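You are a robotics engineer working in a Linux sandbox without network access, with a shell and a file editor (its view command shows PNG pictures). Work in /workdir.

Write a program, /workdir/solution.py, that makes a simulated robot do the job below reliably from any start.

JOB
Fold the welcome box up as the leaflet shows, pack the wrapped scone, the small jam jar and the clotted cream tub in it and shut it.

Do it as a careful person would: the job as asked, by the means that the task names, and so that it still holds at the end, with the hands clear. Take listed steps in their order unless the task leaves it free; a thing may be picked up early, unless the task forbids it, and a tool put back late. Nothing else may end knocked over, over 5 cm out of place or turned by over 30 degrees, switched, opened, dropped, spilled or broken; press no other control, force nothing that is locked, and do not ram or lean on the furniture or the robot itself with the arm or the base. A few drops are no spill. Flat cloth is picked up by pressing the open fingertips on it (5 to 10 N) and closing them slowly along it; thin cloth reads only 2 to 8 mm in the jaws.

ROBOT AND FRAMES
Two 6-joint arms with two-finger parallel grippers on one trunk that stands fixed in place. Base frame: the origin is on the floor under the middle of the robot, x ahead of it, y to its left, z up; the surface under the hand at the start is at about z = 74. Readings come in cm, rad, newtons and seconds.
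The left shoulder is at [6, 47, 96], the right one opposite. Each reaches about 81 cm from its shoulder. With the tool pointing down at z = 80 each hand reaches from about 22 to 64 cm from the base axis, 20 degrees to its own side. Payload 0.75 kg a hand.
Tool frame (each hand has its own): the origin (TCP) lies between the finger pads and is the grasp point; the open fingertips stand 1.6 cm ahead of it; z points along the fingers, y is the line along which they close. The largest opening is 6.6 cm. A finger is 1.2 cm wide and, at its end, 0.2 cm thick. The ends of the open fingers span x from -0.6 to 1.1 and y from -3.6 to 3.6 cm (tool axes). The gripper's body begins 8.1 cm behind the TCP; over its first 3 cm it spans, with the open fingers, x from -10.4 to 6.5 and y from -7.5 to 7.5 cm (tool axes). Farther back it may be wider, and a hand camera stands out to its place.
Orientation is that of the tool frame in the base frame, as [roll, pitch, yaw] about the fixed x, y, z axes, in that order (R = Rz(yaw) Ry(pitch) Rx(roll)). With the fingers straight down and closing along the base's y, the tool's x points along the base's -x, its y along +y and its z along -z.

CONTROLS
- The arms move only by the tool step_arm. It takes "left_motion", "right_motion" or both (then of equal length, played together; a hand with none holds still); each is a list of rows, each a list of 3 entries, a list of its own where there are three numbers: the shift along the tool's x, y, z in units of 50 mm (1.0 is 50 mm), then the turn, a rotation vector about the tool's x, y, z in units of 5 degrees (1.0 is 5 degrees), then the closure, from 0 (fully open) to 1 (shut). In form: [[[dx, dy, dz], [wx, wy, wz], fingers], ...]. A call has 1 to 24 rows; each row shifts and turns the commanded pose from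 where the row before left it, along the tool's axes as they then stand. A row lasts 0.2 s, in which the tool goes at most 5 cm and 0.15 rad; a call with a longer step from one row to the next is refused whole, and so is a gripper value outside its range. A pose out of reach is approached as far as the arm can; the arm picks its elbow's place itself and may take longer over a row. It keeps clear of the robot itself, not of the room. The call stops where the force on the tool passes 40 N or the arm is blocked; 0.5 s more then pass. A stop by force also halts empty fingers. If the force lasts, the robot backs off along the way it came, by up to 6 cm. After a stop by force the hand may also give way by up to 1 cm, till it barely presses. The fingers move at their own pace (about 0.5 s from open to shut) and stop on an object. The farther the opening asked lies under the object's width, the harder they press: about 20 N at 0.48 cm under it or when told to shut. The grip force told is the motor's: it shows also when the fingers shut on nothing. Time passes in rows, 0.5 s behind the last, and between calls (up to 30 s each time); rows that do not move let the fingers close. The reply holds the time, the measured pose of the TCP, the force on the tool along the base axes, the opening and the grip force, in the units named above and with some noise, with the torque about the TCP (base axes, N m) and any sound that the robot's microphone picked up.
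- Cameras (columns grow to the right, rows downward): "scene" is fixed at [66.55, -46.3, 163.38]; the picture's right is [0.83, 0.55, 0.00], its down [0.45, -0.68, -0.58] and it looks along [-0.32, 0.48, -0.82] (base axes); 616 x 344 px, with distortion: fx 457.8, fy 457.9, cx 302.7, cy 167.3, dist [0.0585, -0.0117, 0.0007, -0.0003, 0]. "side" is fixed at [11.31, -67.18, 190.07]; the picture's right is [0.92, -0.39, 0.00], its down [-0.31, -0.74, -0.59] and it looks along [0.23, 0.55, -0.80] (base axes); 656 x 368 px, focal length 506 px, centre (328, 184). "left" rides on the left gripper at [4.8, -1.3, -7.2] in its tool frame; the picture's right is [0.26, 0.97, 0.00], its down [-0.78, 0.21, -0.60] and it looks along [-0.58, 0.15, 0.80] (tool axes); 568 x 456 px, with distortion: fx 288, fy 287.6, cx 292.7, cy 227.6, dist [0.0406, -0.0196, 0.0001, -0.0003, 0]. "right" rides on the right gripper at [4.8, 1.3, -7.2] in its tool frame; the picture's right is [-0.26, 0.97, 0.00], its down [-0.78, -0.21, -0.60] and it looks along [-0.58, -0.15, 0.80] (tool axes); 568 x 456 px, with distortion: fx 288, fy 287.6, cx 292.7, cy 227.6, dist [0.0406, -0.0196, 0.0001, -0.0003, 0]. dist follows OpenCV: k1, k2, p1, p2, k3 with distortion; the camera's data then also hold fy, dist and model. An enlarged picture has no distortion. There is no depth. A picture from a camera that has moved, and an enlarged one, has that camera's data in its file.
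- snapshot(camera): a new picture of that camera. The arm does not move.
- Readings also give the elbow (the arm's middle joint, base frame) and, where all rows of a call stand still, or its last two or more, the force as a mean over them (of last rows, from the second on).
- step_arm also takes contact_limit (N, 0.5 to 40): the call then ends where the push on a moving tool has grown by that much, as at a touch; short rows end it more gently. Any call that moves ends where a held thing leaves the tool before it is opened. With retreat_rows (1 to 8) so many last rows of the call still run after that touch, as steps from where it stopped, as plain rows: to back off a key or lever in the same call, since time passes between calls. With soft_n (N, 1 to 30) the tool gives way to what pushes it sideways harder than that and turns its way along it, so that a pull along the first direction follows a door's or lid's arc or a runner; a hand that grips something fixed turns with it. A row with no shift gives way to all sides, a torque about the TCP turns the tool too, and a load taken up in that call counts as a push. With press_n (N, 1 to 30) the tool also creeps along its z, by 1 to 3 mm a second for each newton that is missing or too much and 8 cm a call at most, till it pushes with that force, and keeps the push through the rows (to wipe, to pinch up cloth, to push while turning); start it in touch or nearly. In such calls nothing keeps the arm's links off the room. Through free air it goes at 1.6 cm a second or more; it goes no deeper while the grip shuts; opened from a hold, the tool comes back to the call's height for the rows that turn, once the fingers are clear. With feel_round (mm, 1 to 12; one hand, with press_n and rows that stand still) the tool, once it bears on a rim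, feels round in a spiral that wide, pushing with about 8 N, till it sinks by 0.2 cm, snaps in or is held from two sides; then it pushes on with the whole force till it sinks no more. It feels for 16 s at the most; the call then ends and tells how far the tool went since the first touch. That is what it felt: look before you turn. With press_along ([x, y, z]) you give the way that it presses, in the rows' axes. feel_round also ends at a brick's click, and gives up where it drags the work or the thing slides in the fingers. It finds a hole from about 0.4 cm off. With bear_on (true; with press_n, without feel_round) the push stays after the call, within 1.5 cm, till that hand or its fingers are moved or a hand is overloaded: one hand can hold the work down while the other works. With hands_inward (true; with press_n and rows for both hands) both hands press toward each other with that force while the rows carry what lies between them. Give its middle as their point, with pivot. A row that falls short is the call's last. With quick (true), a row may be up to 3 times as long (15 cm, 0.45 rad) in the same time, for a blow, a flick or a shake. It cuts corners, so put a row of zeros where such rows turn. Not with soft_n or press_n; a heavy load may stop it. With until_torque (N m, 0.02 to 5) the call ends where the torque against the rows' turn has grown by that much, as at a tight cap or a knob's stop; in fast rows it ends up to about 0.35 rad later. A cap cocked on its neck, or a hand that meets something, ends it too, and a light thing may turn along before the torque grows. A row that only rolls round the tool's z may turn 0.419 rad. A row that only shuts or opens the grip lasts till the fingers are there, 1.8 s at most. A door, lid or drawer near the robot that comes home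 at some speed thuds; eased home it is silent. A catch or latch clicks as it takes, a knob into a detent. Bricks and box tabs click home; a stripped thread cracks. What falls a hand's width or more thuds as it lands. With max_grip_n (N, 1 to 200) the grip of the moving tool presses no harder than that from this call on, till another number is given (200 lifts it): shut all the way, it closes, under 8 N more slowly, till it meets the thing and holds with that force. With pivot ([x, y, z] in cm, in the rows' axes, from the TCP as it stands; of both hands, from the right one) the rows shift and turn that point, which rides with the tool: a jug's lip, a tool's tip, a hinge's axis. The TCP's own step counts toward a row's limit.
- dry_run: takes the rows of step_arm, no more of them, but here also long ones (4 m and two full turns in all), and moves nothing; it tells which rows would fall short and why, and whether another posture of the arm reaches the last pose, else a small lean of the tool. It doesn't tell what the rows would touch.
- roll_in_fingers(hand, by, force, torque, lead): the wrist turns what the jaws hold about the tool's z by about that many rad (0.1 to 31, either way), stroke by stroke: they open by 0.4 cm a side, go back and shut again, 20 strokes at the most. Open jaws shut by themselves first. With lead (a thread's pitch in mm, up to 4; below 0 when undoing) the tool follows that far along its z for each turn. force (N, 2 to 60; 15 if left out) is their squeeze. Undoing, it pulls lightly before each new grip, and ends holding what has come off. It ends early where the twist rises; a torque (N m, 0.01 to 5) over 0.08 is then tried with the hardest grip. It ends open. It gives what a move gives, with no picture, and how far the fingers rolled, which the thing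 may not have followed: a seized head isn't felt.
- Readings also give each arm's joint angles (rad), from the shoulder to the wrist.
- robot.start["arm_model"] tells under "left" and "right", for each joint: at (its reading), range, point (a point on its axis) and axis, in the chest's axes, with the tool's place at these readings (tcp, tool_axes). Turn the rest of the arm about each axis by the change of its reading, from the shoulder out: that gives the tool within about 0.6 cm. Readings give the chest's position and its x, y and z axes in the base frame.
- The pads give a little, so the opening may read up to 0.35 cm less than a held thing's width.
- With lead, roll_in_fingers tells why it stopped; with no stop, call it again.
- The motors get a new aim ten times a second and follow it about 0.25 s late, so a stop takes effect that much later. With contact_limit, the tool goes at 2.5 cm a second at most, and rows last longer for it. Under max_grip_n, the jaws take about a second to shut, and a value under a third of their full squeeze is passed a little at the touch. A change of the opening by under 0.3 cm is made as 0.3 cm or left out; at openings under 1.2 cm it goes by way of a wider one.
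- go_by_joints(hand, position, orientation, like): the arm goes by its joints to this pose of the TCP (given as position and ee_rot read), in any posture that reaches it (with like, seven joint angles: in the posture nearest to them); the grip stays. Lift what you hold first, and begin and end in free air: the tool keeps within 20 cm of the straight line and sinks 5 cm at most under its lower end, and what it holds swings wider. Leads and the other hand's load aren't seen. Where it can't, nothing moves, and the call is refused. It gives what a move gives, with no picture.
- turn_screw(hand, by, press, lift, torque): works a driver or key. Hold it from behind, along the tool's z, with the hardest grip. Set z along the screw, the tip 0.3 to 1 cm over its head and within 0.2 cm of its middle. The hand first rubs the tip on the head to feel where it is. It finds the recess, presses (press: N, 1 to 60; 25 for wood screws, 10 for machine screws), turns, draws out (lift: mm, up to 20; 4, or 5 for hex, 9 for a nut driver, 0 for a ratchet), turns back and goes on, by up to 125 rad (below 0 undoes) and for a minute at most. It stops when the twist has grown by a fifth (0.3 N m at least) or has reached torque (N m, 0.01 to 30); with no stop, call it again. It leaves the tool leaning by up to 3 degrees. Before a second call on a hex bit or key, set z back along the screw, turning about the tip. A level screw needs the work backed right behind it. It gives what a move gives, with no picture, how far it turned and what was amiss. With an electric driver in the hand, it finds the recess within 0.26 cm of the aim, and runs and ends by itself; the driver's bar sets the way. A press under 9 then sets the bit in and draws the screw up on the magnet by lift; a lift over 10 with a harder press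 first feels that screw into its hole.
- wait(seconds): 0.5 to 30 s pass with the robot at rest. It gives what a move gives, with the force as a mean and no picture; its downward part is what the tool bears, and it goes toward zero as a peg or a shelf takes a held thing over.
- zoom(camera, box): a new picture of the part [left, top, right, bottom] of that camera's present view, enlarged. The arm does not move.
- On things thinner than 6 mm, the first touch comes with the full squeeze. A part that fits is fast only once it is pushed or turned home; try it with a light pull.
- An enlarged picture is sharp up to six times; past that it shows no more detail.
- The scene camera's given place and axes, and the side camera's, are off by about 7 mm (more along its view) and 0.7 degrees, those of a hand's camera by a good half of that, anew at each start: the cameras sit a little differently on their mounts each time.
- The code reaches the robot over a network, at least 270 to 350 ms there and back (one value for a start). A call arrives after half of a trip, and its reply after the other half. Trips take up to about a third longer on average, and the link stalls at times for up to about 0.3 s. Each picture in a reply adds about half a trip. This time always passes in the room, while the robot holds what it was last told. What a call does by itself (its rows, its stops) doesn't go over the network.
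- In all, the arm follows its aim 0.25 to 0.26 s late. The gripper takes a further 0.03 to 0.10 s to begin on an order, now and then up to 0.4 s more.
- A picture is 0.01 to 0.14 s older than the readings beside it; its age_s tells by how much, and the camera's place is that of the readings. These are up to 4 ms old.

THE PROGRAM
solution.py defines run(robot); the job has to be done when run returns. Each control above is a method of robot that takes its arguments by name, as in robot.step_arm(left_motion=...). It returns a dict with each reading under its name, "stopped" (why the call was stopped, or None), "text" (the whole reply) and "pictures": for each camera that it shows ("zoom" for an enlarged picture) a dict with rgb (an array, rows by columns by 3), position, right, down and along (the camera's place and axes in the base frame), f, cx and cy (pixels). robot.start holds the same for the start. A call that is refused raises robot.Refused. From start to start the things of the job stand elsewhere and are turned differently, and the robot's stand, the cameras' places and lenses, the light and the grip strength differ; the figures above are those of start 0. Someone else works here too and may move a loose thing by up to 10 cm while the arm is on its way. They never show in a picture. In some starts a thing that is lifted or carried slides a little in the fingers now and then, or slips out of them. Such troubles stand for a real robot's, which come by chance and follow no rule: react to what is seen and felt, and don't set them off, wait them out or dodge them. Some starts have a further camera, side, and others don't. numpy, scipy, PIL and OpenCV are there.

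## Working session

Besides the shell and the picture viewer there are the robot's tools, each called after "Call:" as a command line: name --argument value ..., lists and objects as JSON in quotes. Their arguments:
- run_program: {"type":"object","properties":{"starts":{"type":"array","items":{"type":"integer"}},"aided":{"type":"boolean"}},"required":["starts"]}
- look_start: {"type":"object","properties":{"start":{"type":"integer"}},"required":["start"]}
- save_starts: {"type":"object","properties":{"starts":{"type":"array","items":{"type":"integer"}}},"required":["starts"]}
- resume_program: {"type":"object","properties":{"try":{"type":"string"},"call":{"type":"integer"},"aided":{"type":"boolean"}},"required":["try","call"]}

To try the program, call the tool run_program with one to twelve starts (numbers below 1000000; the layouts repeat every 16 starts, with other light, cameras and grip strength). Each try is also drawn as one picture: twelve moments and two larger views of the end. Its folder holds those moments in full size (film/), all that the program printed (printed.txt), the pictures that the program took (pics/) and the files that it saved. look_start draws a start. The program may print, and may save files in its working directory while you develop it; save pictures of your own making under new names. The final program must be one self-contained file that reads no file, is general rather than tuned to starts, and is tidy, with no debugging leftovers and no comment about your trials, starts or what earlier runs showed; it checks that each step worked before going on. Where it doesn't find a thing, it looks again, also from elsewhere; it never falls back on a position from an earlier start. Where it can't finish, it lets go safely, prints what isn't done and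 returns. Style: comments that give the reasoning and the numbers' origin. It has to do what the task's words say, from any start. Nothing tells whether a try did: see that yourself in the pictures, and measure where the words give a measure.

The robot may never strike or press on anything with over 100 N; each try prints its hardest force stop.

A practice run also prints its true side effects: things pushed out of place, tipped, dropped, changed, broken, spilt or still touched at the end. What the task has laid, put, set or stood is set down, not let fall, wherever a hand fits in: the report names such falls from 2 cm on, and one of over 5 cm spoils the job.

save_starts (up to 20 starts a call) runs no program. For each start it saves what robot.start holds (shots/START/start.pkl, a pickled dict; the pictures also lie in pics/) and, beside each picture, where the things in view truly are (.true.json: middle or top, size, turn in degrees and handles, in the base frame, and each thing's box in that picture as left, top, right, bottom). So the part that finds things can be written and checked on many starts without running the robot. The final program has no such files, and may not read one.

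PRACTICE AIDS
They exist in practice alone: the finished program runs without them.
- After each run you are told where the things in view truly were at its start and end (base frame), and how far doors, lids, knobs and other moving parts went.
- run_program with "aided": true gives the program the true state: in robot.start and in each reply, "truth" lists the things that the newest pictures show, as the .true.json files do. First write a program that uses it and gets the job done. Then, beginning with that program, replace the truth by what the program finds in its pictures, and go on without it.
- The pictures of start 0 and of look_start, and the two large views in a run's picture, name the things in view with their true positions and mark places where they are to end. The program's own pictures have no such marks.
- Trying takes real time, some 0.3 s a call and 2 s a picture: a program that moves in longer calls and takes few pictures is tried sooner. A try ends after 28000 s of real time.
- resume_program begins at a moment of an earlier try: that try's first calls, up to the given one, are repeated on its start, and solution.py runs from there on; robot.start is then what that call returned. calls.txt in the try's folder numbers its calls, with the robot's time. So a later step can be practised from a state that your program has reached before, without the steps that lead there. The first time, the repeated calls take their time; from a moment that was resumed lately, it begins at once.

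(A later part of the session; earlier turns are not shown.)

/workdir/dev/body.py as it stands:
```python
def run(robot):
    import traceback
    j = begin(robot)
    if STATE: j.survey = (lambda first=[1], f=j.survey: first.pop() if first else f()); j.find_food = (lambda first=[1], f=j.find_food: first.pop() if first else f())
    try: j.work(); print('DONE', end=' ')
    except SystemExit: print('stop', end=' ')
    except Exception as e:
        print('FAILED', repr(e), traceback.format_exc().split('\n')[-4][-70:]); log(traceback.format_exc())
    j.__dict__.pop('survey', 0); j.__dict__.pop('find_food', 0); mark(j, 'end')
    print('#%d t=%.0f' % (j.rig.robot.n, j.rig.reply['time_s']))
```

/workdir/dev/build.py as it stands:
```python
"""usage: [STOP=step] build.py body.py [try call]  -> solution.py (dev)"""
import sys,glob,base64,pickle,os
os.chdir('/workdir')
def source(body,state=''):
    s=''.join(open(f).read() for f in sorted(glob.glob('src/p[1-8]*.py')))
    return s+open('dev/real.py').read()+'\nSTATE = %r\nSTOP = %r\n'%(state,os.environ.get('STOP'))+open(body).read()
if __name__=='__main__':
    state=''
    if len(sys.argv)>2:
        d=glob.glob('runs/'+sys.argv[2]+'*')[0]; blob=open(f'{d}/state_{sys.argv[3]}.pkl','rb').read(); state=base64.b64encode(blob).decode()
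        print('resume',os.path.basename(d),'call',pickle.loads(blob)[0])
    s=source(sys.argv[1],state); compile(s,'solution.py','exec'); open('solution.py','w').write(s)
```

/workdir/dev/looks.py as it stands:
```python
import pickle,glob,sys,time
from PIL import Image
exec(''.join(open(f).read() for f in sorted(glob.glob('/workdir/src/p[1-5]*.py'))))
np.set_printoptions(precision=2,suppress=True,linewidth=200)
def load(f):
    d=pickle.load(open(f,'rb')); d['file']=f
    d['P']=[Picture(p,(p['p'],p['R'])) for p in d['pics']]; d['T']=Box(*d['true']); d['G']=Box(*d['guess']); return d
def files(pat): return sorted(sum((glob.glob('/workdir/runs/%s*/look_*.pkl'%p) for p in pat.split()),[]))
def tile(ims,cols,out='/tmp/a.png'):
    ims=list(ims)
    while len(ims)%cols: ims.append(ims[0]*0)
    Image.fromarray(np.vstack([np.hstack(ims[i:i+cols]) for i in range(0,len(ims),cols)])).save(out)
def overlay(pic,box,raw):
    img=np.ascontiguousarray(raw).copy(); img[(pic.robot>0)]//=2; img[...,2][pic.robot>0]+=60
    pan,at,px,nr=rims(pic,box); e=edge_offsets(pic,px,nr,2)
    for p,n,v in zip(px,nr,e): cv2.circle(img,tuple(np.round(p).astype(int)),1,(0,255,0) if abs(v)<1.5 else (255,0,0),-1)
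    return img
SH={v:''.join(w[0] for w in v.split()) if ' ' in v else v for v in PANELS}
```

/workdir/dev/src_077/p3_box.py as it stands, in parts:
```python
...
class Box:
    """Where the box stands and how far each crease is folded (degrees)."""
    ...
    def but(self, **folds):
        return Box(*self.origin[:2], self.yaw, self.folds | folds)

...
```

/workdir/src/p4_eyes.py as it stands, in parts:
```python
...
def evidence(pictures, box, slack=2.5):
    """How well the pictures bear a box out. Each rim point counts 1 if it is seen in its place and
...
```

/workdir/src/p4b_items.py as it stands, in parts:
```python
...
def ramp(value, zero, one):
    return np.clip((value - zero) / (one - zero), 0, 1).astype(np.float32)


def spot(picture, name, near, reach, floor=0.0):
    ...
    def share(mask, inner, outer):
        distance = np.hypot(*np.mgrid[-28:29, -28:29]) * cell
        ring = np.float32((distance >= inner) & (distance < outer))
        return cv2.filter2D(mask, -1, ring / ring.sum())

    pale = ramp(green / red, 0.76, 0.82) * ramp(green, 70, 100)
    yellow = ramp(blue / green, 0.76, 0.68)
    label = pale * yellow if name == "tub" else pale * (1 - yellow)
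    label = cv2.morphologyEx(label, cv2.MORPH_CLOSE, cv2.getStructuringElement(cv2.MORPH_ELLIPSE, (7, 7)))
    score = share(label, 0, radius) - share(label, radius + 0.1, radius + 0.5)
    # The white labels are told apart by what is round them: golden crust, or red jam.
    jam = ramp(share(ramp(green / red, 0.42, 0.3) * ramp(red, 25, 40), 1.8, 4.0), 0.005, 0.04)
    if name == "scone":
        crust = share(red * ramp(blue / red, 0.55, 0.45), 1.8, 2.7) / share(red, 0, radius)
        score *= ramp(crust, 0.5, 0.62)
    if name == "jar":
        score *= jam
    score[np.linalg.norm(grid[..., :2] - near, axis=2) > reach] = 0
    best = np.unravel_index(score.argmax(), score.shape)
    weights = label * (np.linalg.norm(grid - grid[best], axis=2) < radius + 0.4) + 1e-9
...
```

View /tmp/a.png

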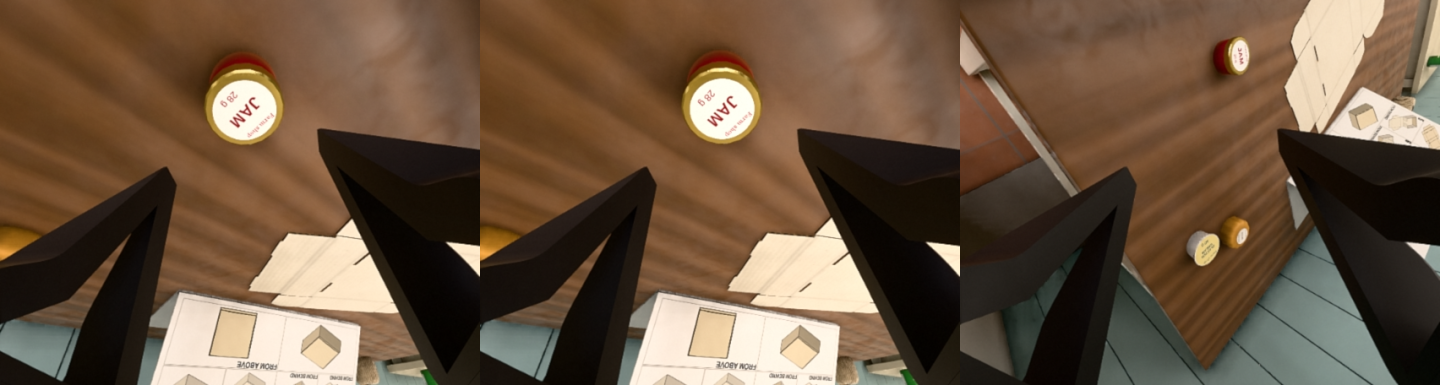

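```bash
cd /workdir; python3 - <<'E'
s=open('src/p4b_items.py').read()
s=s.replace("jam = ramp(share(ramp(green / red, 0.42, 0.3) * ramp(red, 25, 40), 1.8, 4.0), 0.005, 0.04)","jam = ramp(share(ramp(green / red, 0.5, 0.38) * ramp(red, 25, 40), 1.8, 3.5), 0.0, 0.015)")
open('src/p4b_items.py','w').write(s)
E
python3 /tmp/t3.py | grep jar; python3 dev/build.py dev/body.py
```

```text
jar 40 good [0.32 0.38 0.64 0.98] err [0.34 0.48 0.62] close  [[0.94, 0.19], [0.94, 0.32], [0.95, 0.24]] bad [[0.32, 8.85, 31.0], [0.41, 10.38, 34.0], [0.62, 5.83, 44.0], [0.74, 5.69, 45.0], [0.7, 5.69, 45.0]]
scene jar 0.80 0.88 0.56 0.84 0.76 0.78 0.71 0.77 0.71 0.76 0.85 0.39! 0.71 0.86 0.92 -
right jar 0.94 0.88 0.50 0.99 - 0.95 0.51 - 0.94 0.93 - 0.97 0.65 0.23 0.88 -
left jar 0.88 0.98 0.46 - - - 0.92 - 0.98 0.25 - 0.96 - 0.95 - -
```

Call:
run_program --starts '[7,5]' --aided true

```text
start 7: the program ran to its end; ended at 214 s after 122 calls; force stops 0; side effects: none; picture: runs/079_start7/film.png
truly, at the start (base frame, cm): welcome box middle [38.1, 24.6, 74.1], turned 26.0 degrees; wrapped scone middle [43.4, -4.2, 75.5], turned 8.0 degrees; welcome box inside top [38.1, 24.7, 74.3], turned 26.0 degrees; small jam jar middle [30.4, -10.7, 75.6], turned -1.0 degrees; clotted cream tub middle [50.9, -16.0, 75.3], turned -80.0 degrees; welcome box left side middle [28.0, 19.6, 74.1], turned to -0.0 degrees (shut 90.0, open 0.0); welcome box front wall middle [42.9, 14.8, 74.1], turned to -0.0 degrees (shut 90.0, open 0.0); welcome box left front ear middle [32.7, 9.9, 74.1], turned to -0.0 degrees (shut 90.0, open 0.0); welcome box wall top middle [44.2, 12.1, 74.1], turned to -0.0 degrees (shut 90.0, open 0.0); welcome box back wall middle [33.4,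 34.3, 74.1], turned to -0.0 degrees (shut 90.0, open 0.0); welcome box inner wall middle [45.4, 9.5, 74.1], turned to -0.0 degrees (shut 90.0, open 0.0); welcome box left back ear middle [23.3, 29.3, 74.1], turned to 0.0 degrees (shut 90.0, open 0.0); welcome box right side middle [48.3, 29.5, 74.1], turned to -0.0 degrees (shut 90.0, open 0.0); welcome box right front ear middle [53.0, 19.8, 74.1], turned to -0.0 degrees (shut 90.0, open 0.0); welcome box right back ear middle [43.6, 39.2, 74.1], turned to 0.0 degrees (shut 90.0, open 0.0); leaflet middle [66.2, 24.4, 87.3], turned -81.0 degrees
truly, at the end (base frame, cm): welcome box middle [38.1, 24.6, 74.1], turned 26.0 degrees; wrapped scone middle [66.0, -24.7, 75.5], turned -21.0 degrees; welcome box inside top [38.1, 24.7, 74.3], turned 26.0 degrees; small jam jar middle [52.0, -1.4, 75.6], turned -12.0 degrees; clotted cream tub middle [57.8, -19.7, 75.3], turned -80.0 degrees; welcome box inner wall middle [45.4, 9.5, 74.1], turned to -0.0 degrees (shut 90.0, open 0.0); welcome box wall top middle [44.2, 12.1, 74.1], turned to -0.0 degrees (shut 90.0, open 0.0); welcome box front wall middle [42.9, 14.8, 74.1], turned to -0.0 degrees (shut 90.0, open 0.0); welcome box right front ear middle [53.0, 19.8, 74.1], turned to -0.0 degrees (shut 90.0, open 0.0); welcome box left front ear middle [32.7, 9.9, 74.1], turned to -0.0 degrees (shut 90.0, open 0.0); welcome box back wall middle [33.4, 34.3, 74.1], turned to -0.0 degrees (shut 90.0, open 0.0); welcome box right back ear middle [43.6, 39.2, 74.1], turned to 0.0 degrees (shut 90.0, open 0.0); welcome box lid middle [28.9, 43.6, 74.1], turned to 0.0 degrees (shut 90.0, open 0.0); welcome box left back ear middle [23.3, 29.3, 74.1], turned to 0.0 degrees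 (shut 90.0, open 0.0); welcome box right side middle [48.3, 29.5, 74.1], turned to -0.0 degrees (shut 90.0, open 0.0); leaflet middle [66.2, 24.4, 87.3], turned -81.0 degrees
truly, parts that move: welcome box left side turns from 90 (shut) to 0 (open) degrees: -0 at the start, -0 to -0 on the way, -0 at the end; welcome box front wall turns from 90 (shut) to 0 (open) degrees: -0 at the start, -0 to -0 on the way, -0 at the end; welcome box left front ear turns from 90 (shut) to 0 (open) degrees: -0 at the start, -0 to -0 on the way, -0 at the end; welcome box wall top turns from 90 (shut) to 0 (open) degrees: -0 at the start, -0 to -0 on the way, -0 at the end; welcome box back wall turns from 90 (shut) to 0 (open) degrees: -0 at the start, -0 to -0 on the way, -0 at the end; welcome box inner wall turns from 90 (shut) to 0 (open) degrees: -0 at the start, -0 to -0 on the way, -0 at the end; welcome box left back ear turns from 90 (shut) to 0 (open) degrees: 0 at the start, 0 to 0 on the way, 0 at the end; welcome box right side turns from 90 (shut) to 0 (open) degrees: -0 at the start, -0 to -0 on the way, -0 at the end
  #51 move the tub out of the way ! the fingers missed the tub
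FAILED Trouble('could not move the jar out of the way')   File "solution.py", line 1647, in work
#122 t=214

start 5: the program ran to its end; ended at 1246 s after 546 calls; force stops 0; side effects: none; picture: runs/079_start5/film.png
truly, at the start (base frame, cm): welcome box middle [44.8, 3.0, 74.1], turned -6.0 degrees; wrapped scone middle [61.6, -16.2, 75.5], turned 135.0 degrees; welcome box inside top [44.8, 3.2, 74.3], turned -6.0 degrees; small jam jar middle [44.7, -21.6, 75.6], turned 63.0 degrees; clotted cream tub middle [38.3, -30.2, 75.3], turned -17.0 degrees; welcome box left side middle [33.6, 4.3, 74.1], turned to -0.0 degrees (shut 90.0, open 0.0); welcome box left back ear middle [34.8, 15.0, 74.1], turned to 0.0 degrees (shut 90.0, open 0.0); welcome box back wall middle [46.0, 13.8, 74.1], turned to -0.0 degrees (shut 90.0, open 0.0); welcome box left front ear middle [32.4, -6.4, 74.1], turned to -0.0 degrees (shut 90.0, open 0.0); welcome box front wall middle [43.6, -7.7, 74.1], turned to -0.0 degrees (shut 90.0, open 0.0); welcome box inner wall middle [43.0, -13.6, 74.1], turned to -0.0 degrees (shut 90.0, open 0.0); welcome box left lid wing middle [37.0, 25.5, 74.1], turned to 0.0 degrees (shut 90.0, open 0.0); welcome box wall top middle [43.3, -10.7, 74.1], turned to -0.0 degrees (shut 90.0, open 0.0); welcome box lid middle [47.2, 24.0, 74.1], turned to 0.0 degrees (shut 90.0, open 0.0); welcome box right side middle [56.1, 1.8, 74.1], turned to -0.0 degrees (shut 90.0, open 0.0); welcome box right back ear middle [57.2, 12.5, 74.1], turned to 0.0 degrees (shut 90.0, open 0.0)
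truly, at the end (base frame, cm): welcome box middle [37.9, -3.7, 74.2], turned 4.0 degrees; wrapped scone middle [61.6, -16.2, 75.5], turned 135.0 degrees; welcome box inside top [37.9, -3.5, 74.3], turned 4.0 degrees; small jam jar middle [55.2, -24.9, 75.6], turned 54.0 degrees; clotted cream tub middle [62.8, -24.8, 75.3], turned -23.0 degrees; welcome box inner wall middle [38.9, -17.2, 78.0], turned to 86.2 degrees (shut 90.0, open 0.0); welcome box left front ear middle [32.8, -11.8, 76.7], turned to 90.3 degrees (shut 90.0, open 0.0); welcome box right front ear middle [44.1, -11.1, 76.7], turned to 89.6 degrees (shut 90.0, open 0.0); welcome box wall top middle [38.9, -17.3, 75.3], turned to 1.3 degrees (shut 90.0, open 0.0); welcome box front wall middle [38.7, -14.4, 74.7], turned to 12.1 degrees (shut 90.0, open 0.0); welcome box left side middle [29.4, -4.2, 76.8], turned to 91.9 degrees (shut 90.0, open 0.0); welcome box right side middle [46.5, -3.1, 76.8], turned to 91.9 degrees (shut 90.0, open 0.0); welcome box lid flap middle [35.8, 27.2, 74.2], turned to 0.3 degrees (shut 90.0, open 0.0); welcome box left back ear middle [31.8, 3.7, 76.7], turned to 90.2 degrees (shut 90.0, open 0.0); welcome box right back ear middle [43.0, 4.6, 76.7], turned to 89.4 degrees (shut 90.0, open 0.0); welcome box lid middle [36.5, 17.4, 74.1], turned to 0.0 degrees (shut 90.0, open 0.0)
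truly, parts that move: welcome box left side turns from 90 (shut) to 0 (open) degrees: -0 at the start, -0.6 to 160.2 on the way, 91.9 at the end; welcome box left back ear turns from 90 (shut) to 0 (open) degrees: 0 at the start, -75.8 to 153.8 on the way, 90.2 at the end; welcome box back wall turns from 90 (shut) to 0 (open) degrees: -0 at the start, -1.7 to 4.2 on the way, -0 at the end; welcome box left front ear turns from 90 (shut) to 0 (open) degrees: -0 at the start, -75.8 to 154.8 on the way, 90.3 at the end; welcome box front wall turns from 90 (shut) to 0 (open) degrees: -0 at the start, -0 to 50.8 on the way, 12.1 at the end; welcome box inner wall turns from 90 (shut) to 0 (open) degrees: -0 at the start, -0 to 153.1 on the way, 86.2 at the end; welcome box left lid wing turns from 90 (shut) to 0 (open) degrees: 0 at the start, 0 to 1 on the way, 0.9 at the end; welcome box wall top turns from 90 (shut) to 0 (open) degrees: -0 at the start, -3.8 to 13.2 on the way, 1.3 at the end
  #471 raise the front ! the fingers missed the card
FAILED Trouble('the box was lost from sight')   File "solution.py", line 988, in look
#546 t=1244
```

```bash
cd /workdir; sed -n 3,40p runs/079_start7/log.txt | cut -c1-150; echo; grep -v "^  =>" runs/079_start5/log.txt | cut -c1-130 | sed -n 1,200p | grep -v Trace | head -110
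```

```text
  #43 food {'scone': (0.9, [43.5, -4.4]), 'jar': (0.96, [30.5, -10.8]), 'tub': (0.81, [51.2, -16.2])} 
  #45 food {'scone': (0.93, [43.5, -4.5]), 'jar': (0.96, [30.5, -10.8]), 'tub': (0.81, [51.2, -16.2])} 
[45 t=82] move the tub out of the way
  #48 tub 0.98 off [-0.2  0.1] 
  #51 ! the fingers missed the tub 
  #57 food {'scone': (0.87, [43.5, -4.4]), 'jar': (0.93, [30.5, -10.8]), 'tub': (0.85, [57.8, -19.9])} 
  #59 food {'scone': (0.94, [43.5, -4.5]), 'jar': (0.93, [30.5, -10.8]), 'tub': (0.91, [57.9, -19.9])} 
  => box(38.3 24.3 25.4) 
[59 t=107] move the scone out of the way
  #62 scone 1.00 off [0.  0.2] 
  => box(38.3 24.3 25.4) 
[70 t=129] move the jar out of the way
  #74 jar 0.90 off [-0.1  0.1] 
  => box(38.3 24.3 25.3) 
[83 t=153] move the jar out of the way
  #87 jar 0.89 off [0.3 0.2] 
  => box(38.3 24.3 25.3) 
[96 t=173] move the jar out of the way
  #100 jar 0.89 off [0.1 0.3] 
  => box(38.3 24.3 25.3) 
[109 t=193] move the jar out of the way
  #113 jar 0.91 off [0.3 0. ] 
  => box(38.3 24.3 25.3) 
Traceback (most recent call last):
  File "solution.py", line 1817, in run
    try: j.work(); print('DONE', end=' ')
         ~~~~~~^^
  File "solution.py", line 1647, in work
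    raise Trouble("could not " + step[0])
<run_path>.Trouble: could not move the jar out of the way


  #48 views [10, 11] 
  #48 misfits [1.6 1.4 0.9 0.9 0.6 0.6 1.1 0.9 1.2 1.2 1.3 1.1 0.6 0.9 0.7 1.1 1.  0.5
 1.5 1.7 0.8] 
  #50 food {'scone': (0.89, [60.9, -16.5]), 'jar': (0.8, [44.1, -21.5]), 'tub': (0.75, [38.0, -29.7])} 
  #52 food {'scone': (0.96, [61.0, -16.4]), 'jar': (0.81, [44.2, -21.5]), 'tub': (0.98, [37.8, -30.1])} 
[52 t=93] move the jar out of the way
  #55 jar 0.92 off [-0.1 -0.1] 
[63 t=114] move the tub out of the way
  #67 tub 0.97 off [-0.1 -0.1] 
[75 t=136] calibrate the arms
  #77 look 0.88 err(-0.06 0.09 -0.0) 
  #96 look 0.94 err(-0.01 -0.00 -0.1) 
[96 t=184] lift the near side
  #102 missed tip[-13.52, 9.5, 0.39] F[-11, 7, 14] w4.82 box(44.6 2.8 -7.1)  t0
  #106 look 0.89 err(-0.12 0.11 0.1) 
  #111 missed tip[-13.12, 9.67, 0.39] F[-10, 8, 14] w4.80 box(44.7 2.8 -7.1)  t0
  #115 look 0.89 err(-0.12 0.10 -0.1) 
  #120 missed tip[-13.34, 9.55, 0.38] F[-9, 7, 12] w4.87 box(44.8 2.8 -7.0)  t0
  #124 look 0.89 err(-0.10 0.10 -0.1) 
  #141 look 0.94 err(-0.06 -0.01 0.0) 
[141 t=290] fold the near side
  #146 look 0.89 err(-0.02 0.11 0.0) 
  #158 held tip[-5.21, 2.75, 1.73] F[-7, 0, 16] w6.53 box(39.3 4.9 0.0) ns=160 nfe=-76 nbe=-76 t0
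  #168 look 0.89 err(-0.26 0.00 0.1) 
[168 t=356] lift the far side
  #179 look 0.86 err(-0.27 0.13 0.1) 
  #184 missed tip[13.72, 9.74, 0.31] F[13, -8, 4] w4.97 box(35.2 5.4 0.4) ns=89 nfe~-42 nbe=-42 t0
  #188 look 0.87 err(-0.15 0.16 0.4) 
  #204 look 0.87 err(-0.10 0.01 -0.2) 
[204 t=442] fold the far side
  #209 look 0.78 err(0.01 0.08 0.1) 
  #222 held tip[5.04, 2.46, 1.67] F[9, -4, 21] w6.60 box(34.3 5.3 3.0) ns=89 nfe=-42 nbe=-42 fs=161 ffe=-79 fbe=-79 t0
  #232 look 0.86 err(-0.10 0.06 -0.2) 
[232 t=508] fold the far front ear
  #242 look 0.82 err(-0.13 -0.08 -0.1) 
  #262 look 0.84 err(-0.12 -0.03 -0.2) ffe-39
[262 t=578] fold the far front ear
  #271 look 0.72 err(-0.05 -0.16 0.2) ffe-40
  #290 look 0.85 err(-0.16 0.07 0.1) 
[290 t=640] fold the far back ear
  #298 look 0.86 err(-0.07 0.00 0.3) 
  #318 look 0.86 err(-0.09 0.06 -0.1) 
[318 t=706] fold the near back ear
  #327 look 0.79 err(-0.13 0.13 -0.0) 
  #347 look 0.88 err(-0.13 0.04 0.2) 
[347 t=774] fold the near front ear
  #356 look 0.72 err(-0.15 -0.11 0.2) 
  #376 look 0.82 err(0.02 0.09 0.1) 
[376 t=843] raise the front
  #385 look 0.71 err(0.01 -0.11 0.2) 
  #398 pinched tip[2.52, -15.79, 4.06] F[3, -1, 2] w0.20 box(37.6 -5.7 0.4) front=23 top=7 inner=6 ns=92 nfe=90 nbe=90 fs=90 ffe=9
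  #401 hook tip[2.39, -13.07, 3.46] F[-11, -7, 4] w0.20 box(37.6 -5.7 1.0) front=8 top=10 inner=94 ns=92 nfe=90 nbe=90 fs=90 ffe=9
  #403 wall tip[2.42, -10.71, 7.12] F[-10, -13, 3] w0.20 box(37.6 -5.6 1.0) front=51 top=4 inner=62 ns=92 nfe=90 nbe=90 fs=90 ffe=
  #413 look 0.67 err(0.03 -0.07 0.1) top+31 inner-35
[413 t=936] raise the front
  #422 look 0.67 err(0.02 -0.06 0.1) top+32 inner-34
  #434 pinched tip[2.51, -16.97, 4.19] F[-1, -6, 4] w0.22 box(37.5 -5.1 2.0) front=17 top=-4 inner=25 ns=90 nfe=90 nbe=90 fs=90 ff
  #437 hook tip[2.44, -13.21, 3.96] F[-7, 1, 7] w0.29 box(37.5 -5.1 2.0) top=6 inner=99 ns=90 nfe=90 nbe=90 fs=90 ffe=90 fbe=90 t0
  #439 wall tip[2.44, -11.38, 7.08] F[-10, -9, 1] w0.20 box(37.5 -5.1 2.0) front=34 top=5 inner=75 ns=90 nfe=90 nbe=90 fs=90 ffe=9
  #450 look 0.78 err(0.03 0.06 0.1) top+42 inner-44
[450 t=1029] raise the front
  #459 look 0.66 err(-0.01 0.06 0.1) top+41 inner-45
  #471 ! the fingers missed the card 
  #481 look 0.77 err(0.00 -0.02 0.2) top+3
[481 t=1099] lock the front
  #487 look 0.67 err(0.04 0.08 -0.1) top+3
  #500 squeezed tip[1.85, -7.74, 1.69] F[-2, -2, 4] w0.00 box(37.3 -3.6 3.1) front=12 inner=86 ns=90 nfe=90 nbe=90 fs=90 ffe=91 fb
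  #507 N14 tip[1.83, -7.63, 1.6] F[-2, -1, 2] w0.00 box(37.3 -3.7 3.2) front=12 inner=86 ns=92 nfe=93 nbe=90 fs=91 ffe=92 fbe=89 t
  #509 N20 tip[1.82, -7.63, 1.58] F[-1, -1, 2] w0.00 box(37.3 -3.7 3.2) front=12 inner=86 ns=92 nfe=93 nbe=90 fs=91 ffe=92 fbe=89 
  #511 open tip[-6.55, -7.18, 5.16] F[0, 0, 25] w0.00 box(37.3 -3.7 3.2) front=12 inner=86 ns=92 nfe=93 nbe=90 fs=91 ffe=90 fbe=89
  #517 R7 tip[6.32, -7.81, 5.18] F[1, 1, 11] w0.00 box(37.3 -3.7 3.2) front=12 inner=86 ns=92 nfe=94 nbe=90 fs=92 ffe=90 fbe=89 t0
  #519 R14 tip[6.35, -7.8, 5.16] F[8, 4, 19] w0.00 box(37.3 -3.7 3.1) front=12 inner=86 ns=92 nfe=94 nbe=90 fs=92 ffe=90 fbe=89 t0
  #521 R21 tip[6.35, -7.8, 5.15] F[-3, -2, 23] w0.00 box(37.3 -3.7 3.1) front=12 inner=86 ns=92 nfe=94 nbe=90 fs=92 ffe=90 fbe=89 
  #531 look 0.34 err(0.40 -2.91 0.2) front+38 top+38
  #538 look 0.35 err(0.31 -2.84 0.2) front+38 top+62 inner-6
  #545 look 0.41 err(0.28 -2.89 0.2) front+44 top+45 inner+5
  File "solution.py", line 1817, in run
    try: j.work(); print('DONE', end=' ')
         ~~~~~~^^
  File "solution.py", line 1648, in work
    self.attempt(*step)
    ~~~~~~~~~~~~^^^^^^^
  File "solution.py", line 1807, in dev_attempt
    _attempt(job, name, action, outcomes)
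    ~~~~~~~~^^^^^^^^^^^^^^^^^^^^^^^^^^^^^
  File "solution.py", line 1635, in attempt
    self.look(self.left, self.right, outcomes=outcomes)
    ~~~~~~~~~^^^^^^^^^^^^^^^^^^^^^^^^^^^^^^^^^^^^^^^^^^
  File "solution.py", line 988, in look
    raise Trouble("the box was lost from sight")
<run_path>.Trouble: the box was lost from sight
```

```bash
cd /workdir
cat > /tmp/v.py <<'E'
exec(open('/workdir/dev/looks.py').read())
ims=[]
for a in sys.argv[2:]:
    r,n=a.split(':') if ':' in a else (sys.argv[1],a)
    d=load(glob.glob('/workdir/runs/%s*/look_%04d.pkl'%(r,int(n)))[0])
    for P,p in zip(d['P'],d['pics']): ims.append(overlay(P,Box(*d['found']),p['rgb']))
tile(ims,min(3,len(ims)))
E
python3 /tmp/v.py 079_start5 262 271 413 168
```

```text
(no output)
```

View /tmp/a.png

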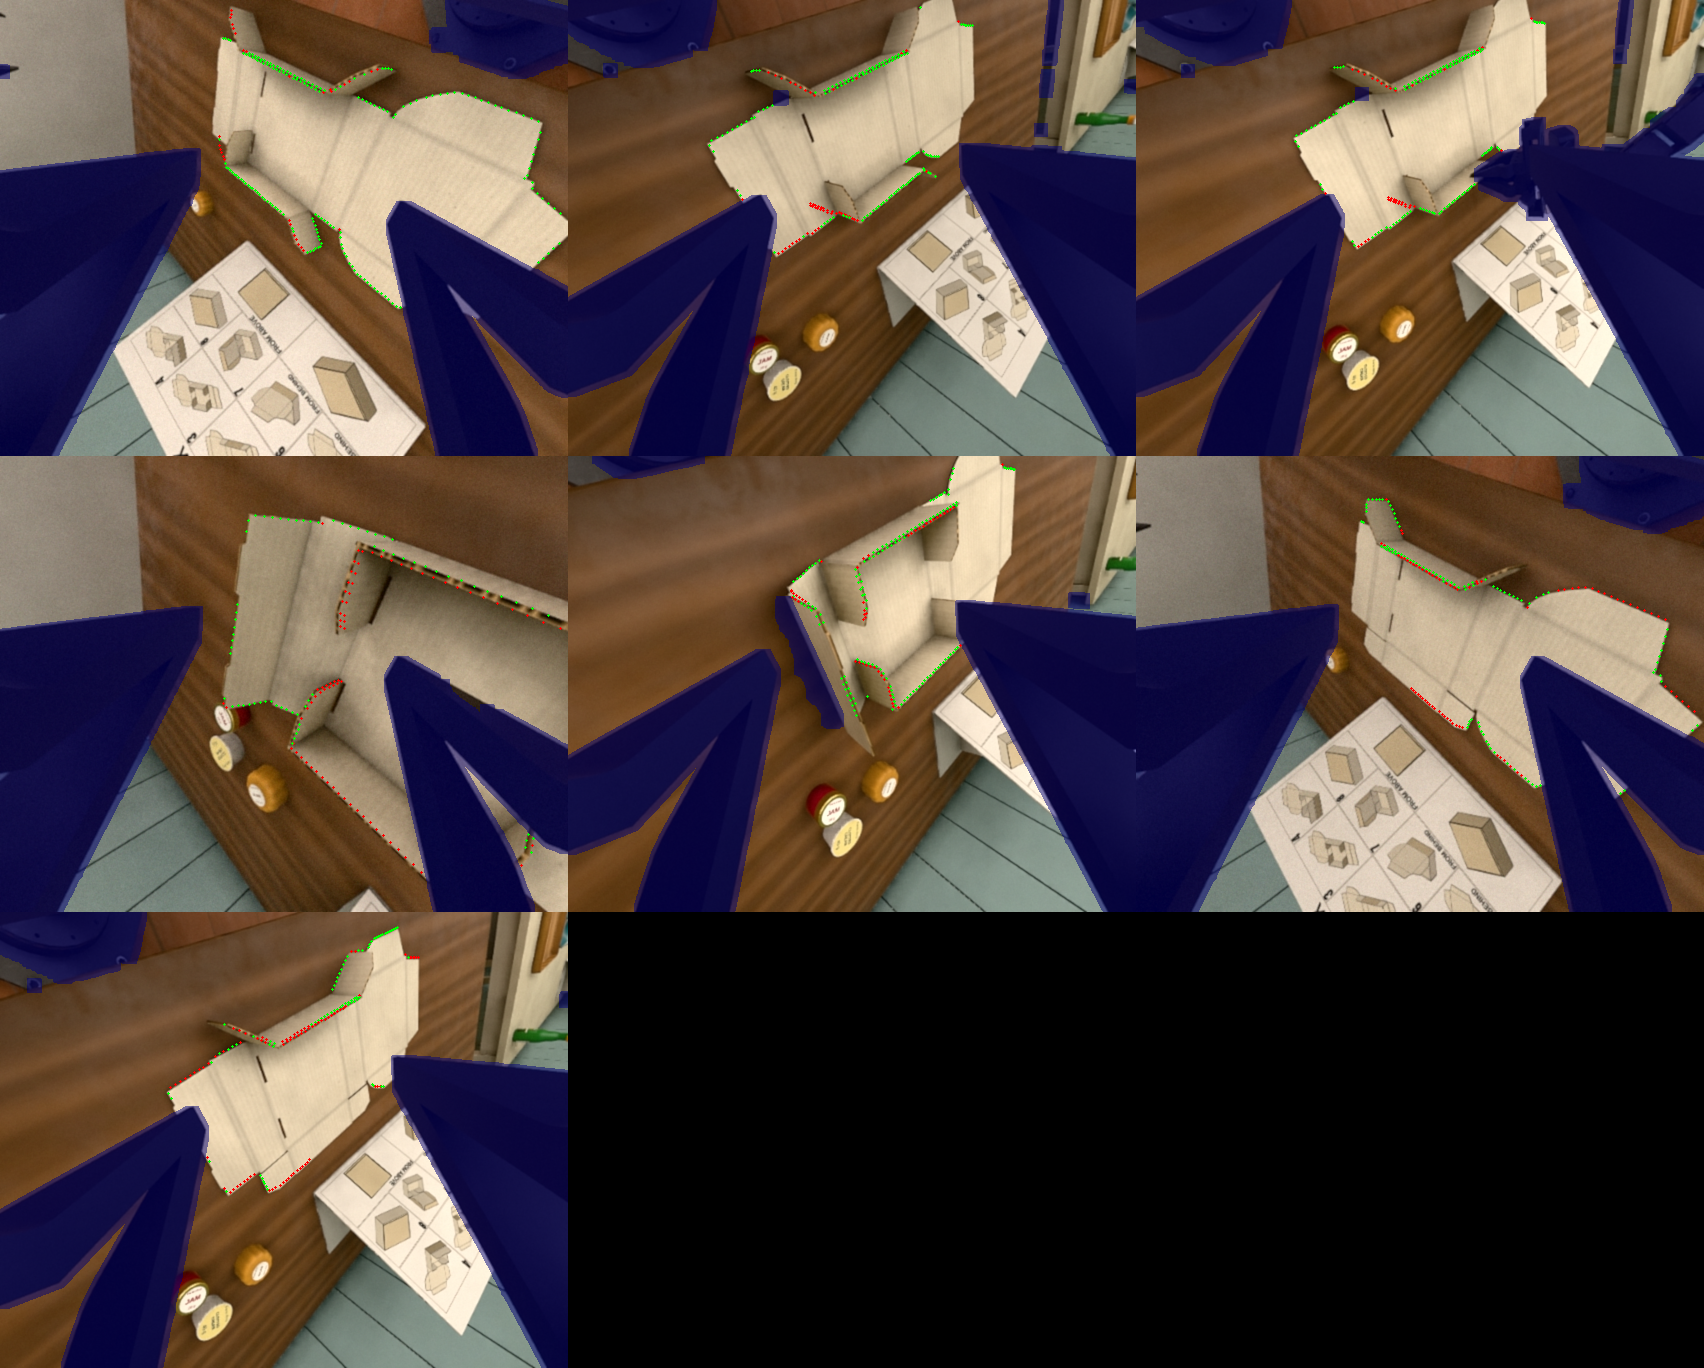

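```bash
cd /workdir; cat > /tmp/t6.py <<'E'
exec(open('/workdir/dev/looks.py').read())
for n,name in ((262,'far front ear'),(290,'far front ear'),(318,'far back ear'),(347,'near back ear'),(376,'near front ear')):
    d=load(glob.glob('/workdir/runs/079_start5/look_%04d.pkl'%n)[0]); b=Box(*d['found'])
    print(n,[round(np.linalg.norm(P.p-b.origin)) for P in d['P']])
    for P in d['P']:
        e=np.array([evidence([P],b.but(**{name:a})) for a in range(-40,121,10)]); print('  ',np.int32(np.round(e-e[13])))
E
python3 /tmp/t6.py
```

```text
262 [46, 45]
   [ -9  -7  -7  -6  -6  -8  -8  -7  -4  -5  -2   0   0   0  -3  -5 -10]
   [-22 -23 -23 -23 -19 -16 -13  -8  -6  -4  -5  -6  -6   0   3   1   3]
290 [46, 45]
   [ -9  -7  -8  -7  -8  -8  -8  -8  -5  -5  -3  -1   0   0  -3  -4 -10]
   [-23 -24 -23 -23 -19 -16 -13  -8  -6  -5  -6  -7  -7   0   2   1   5]
318 [46, 36]
   [-23 -24 -24 -24 -22 -17 -14 -10  -4  -3  -5  -6  -9   0   3   4   6]
   [ -8 -10 -11 -13 -10 -11  -7  -8  -7  -7  -4  -4  -2   0  -3  -9 -10]
347 [37, 35]
   [  1  -3 -11 -11  -4   0   0   0   0   0   0   0   0   0   6   3   0]
   [-25 -20 -14  -9  -6  -3  -4  -3  -3  -3  -3  -2   0   0   0   0   0]
376 [37, 30]
   [-32 -24 -20 -16 -11  -4  -3  -3  -2  -2  -2   0   1   0  -3  -3  -4]
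   [-35 -21 -12 -26 -17 -14 -10 -10 -10 -10 -10 -10 -10   0  -7 -10 -10]
```

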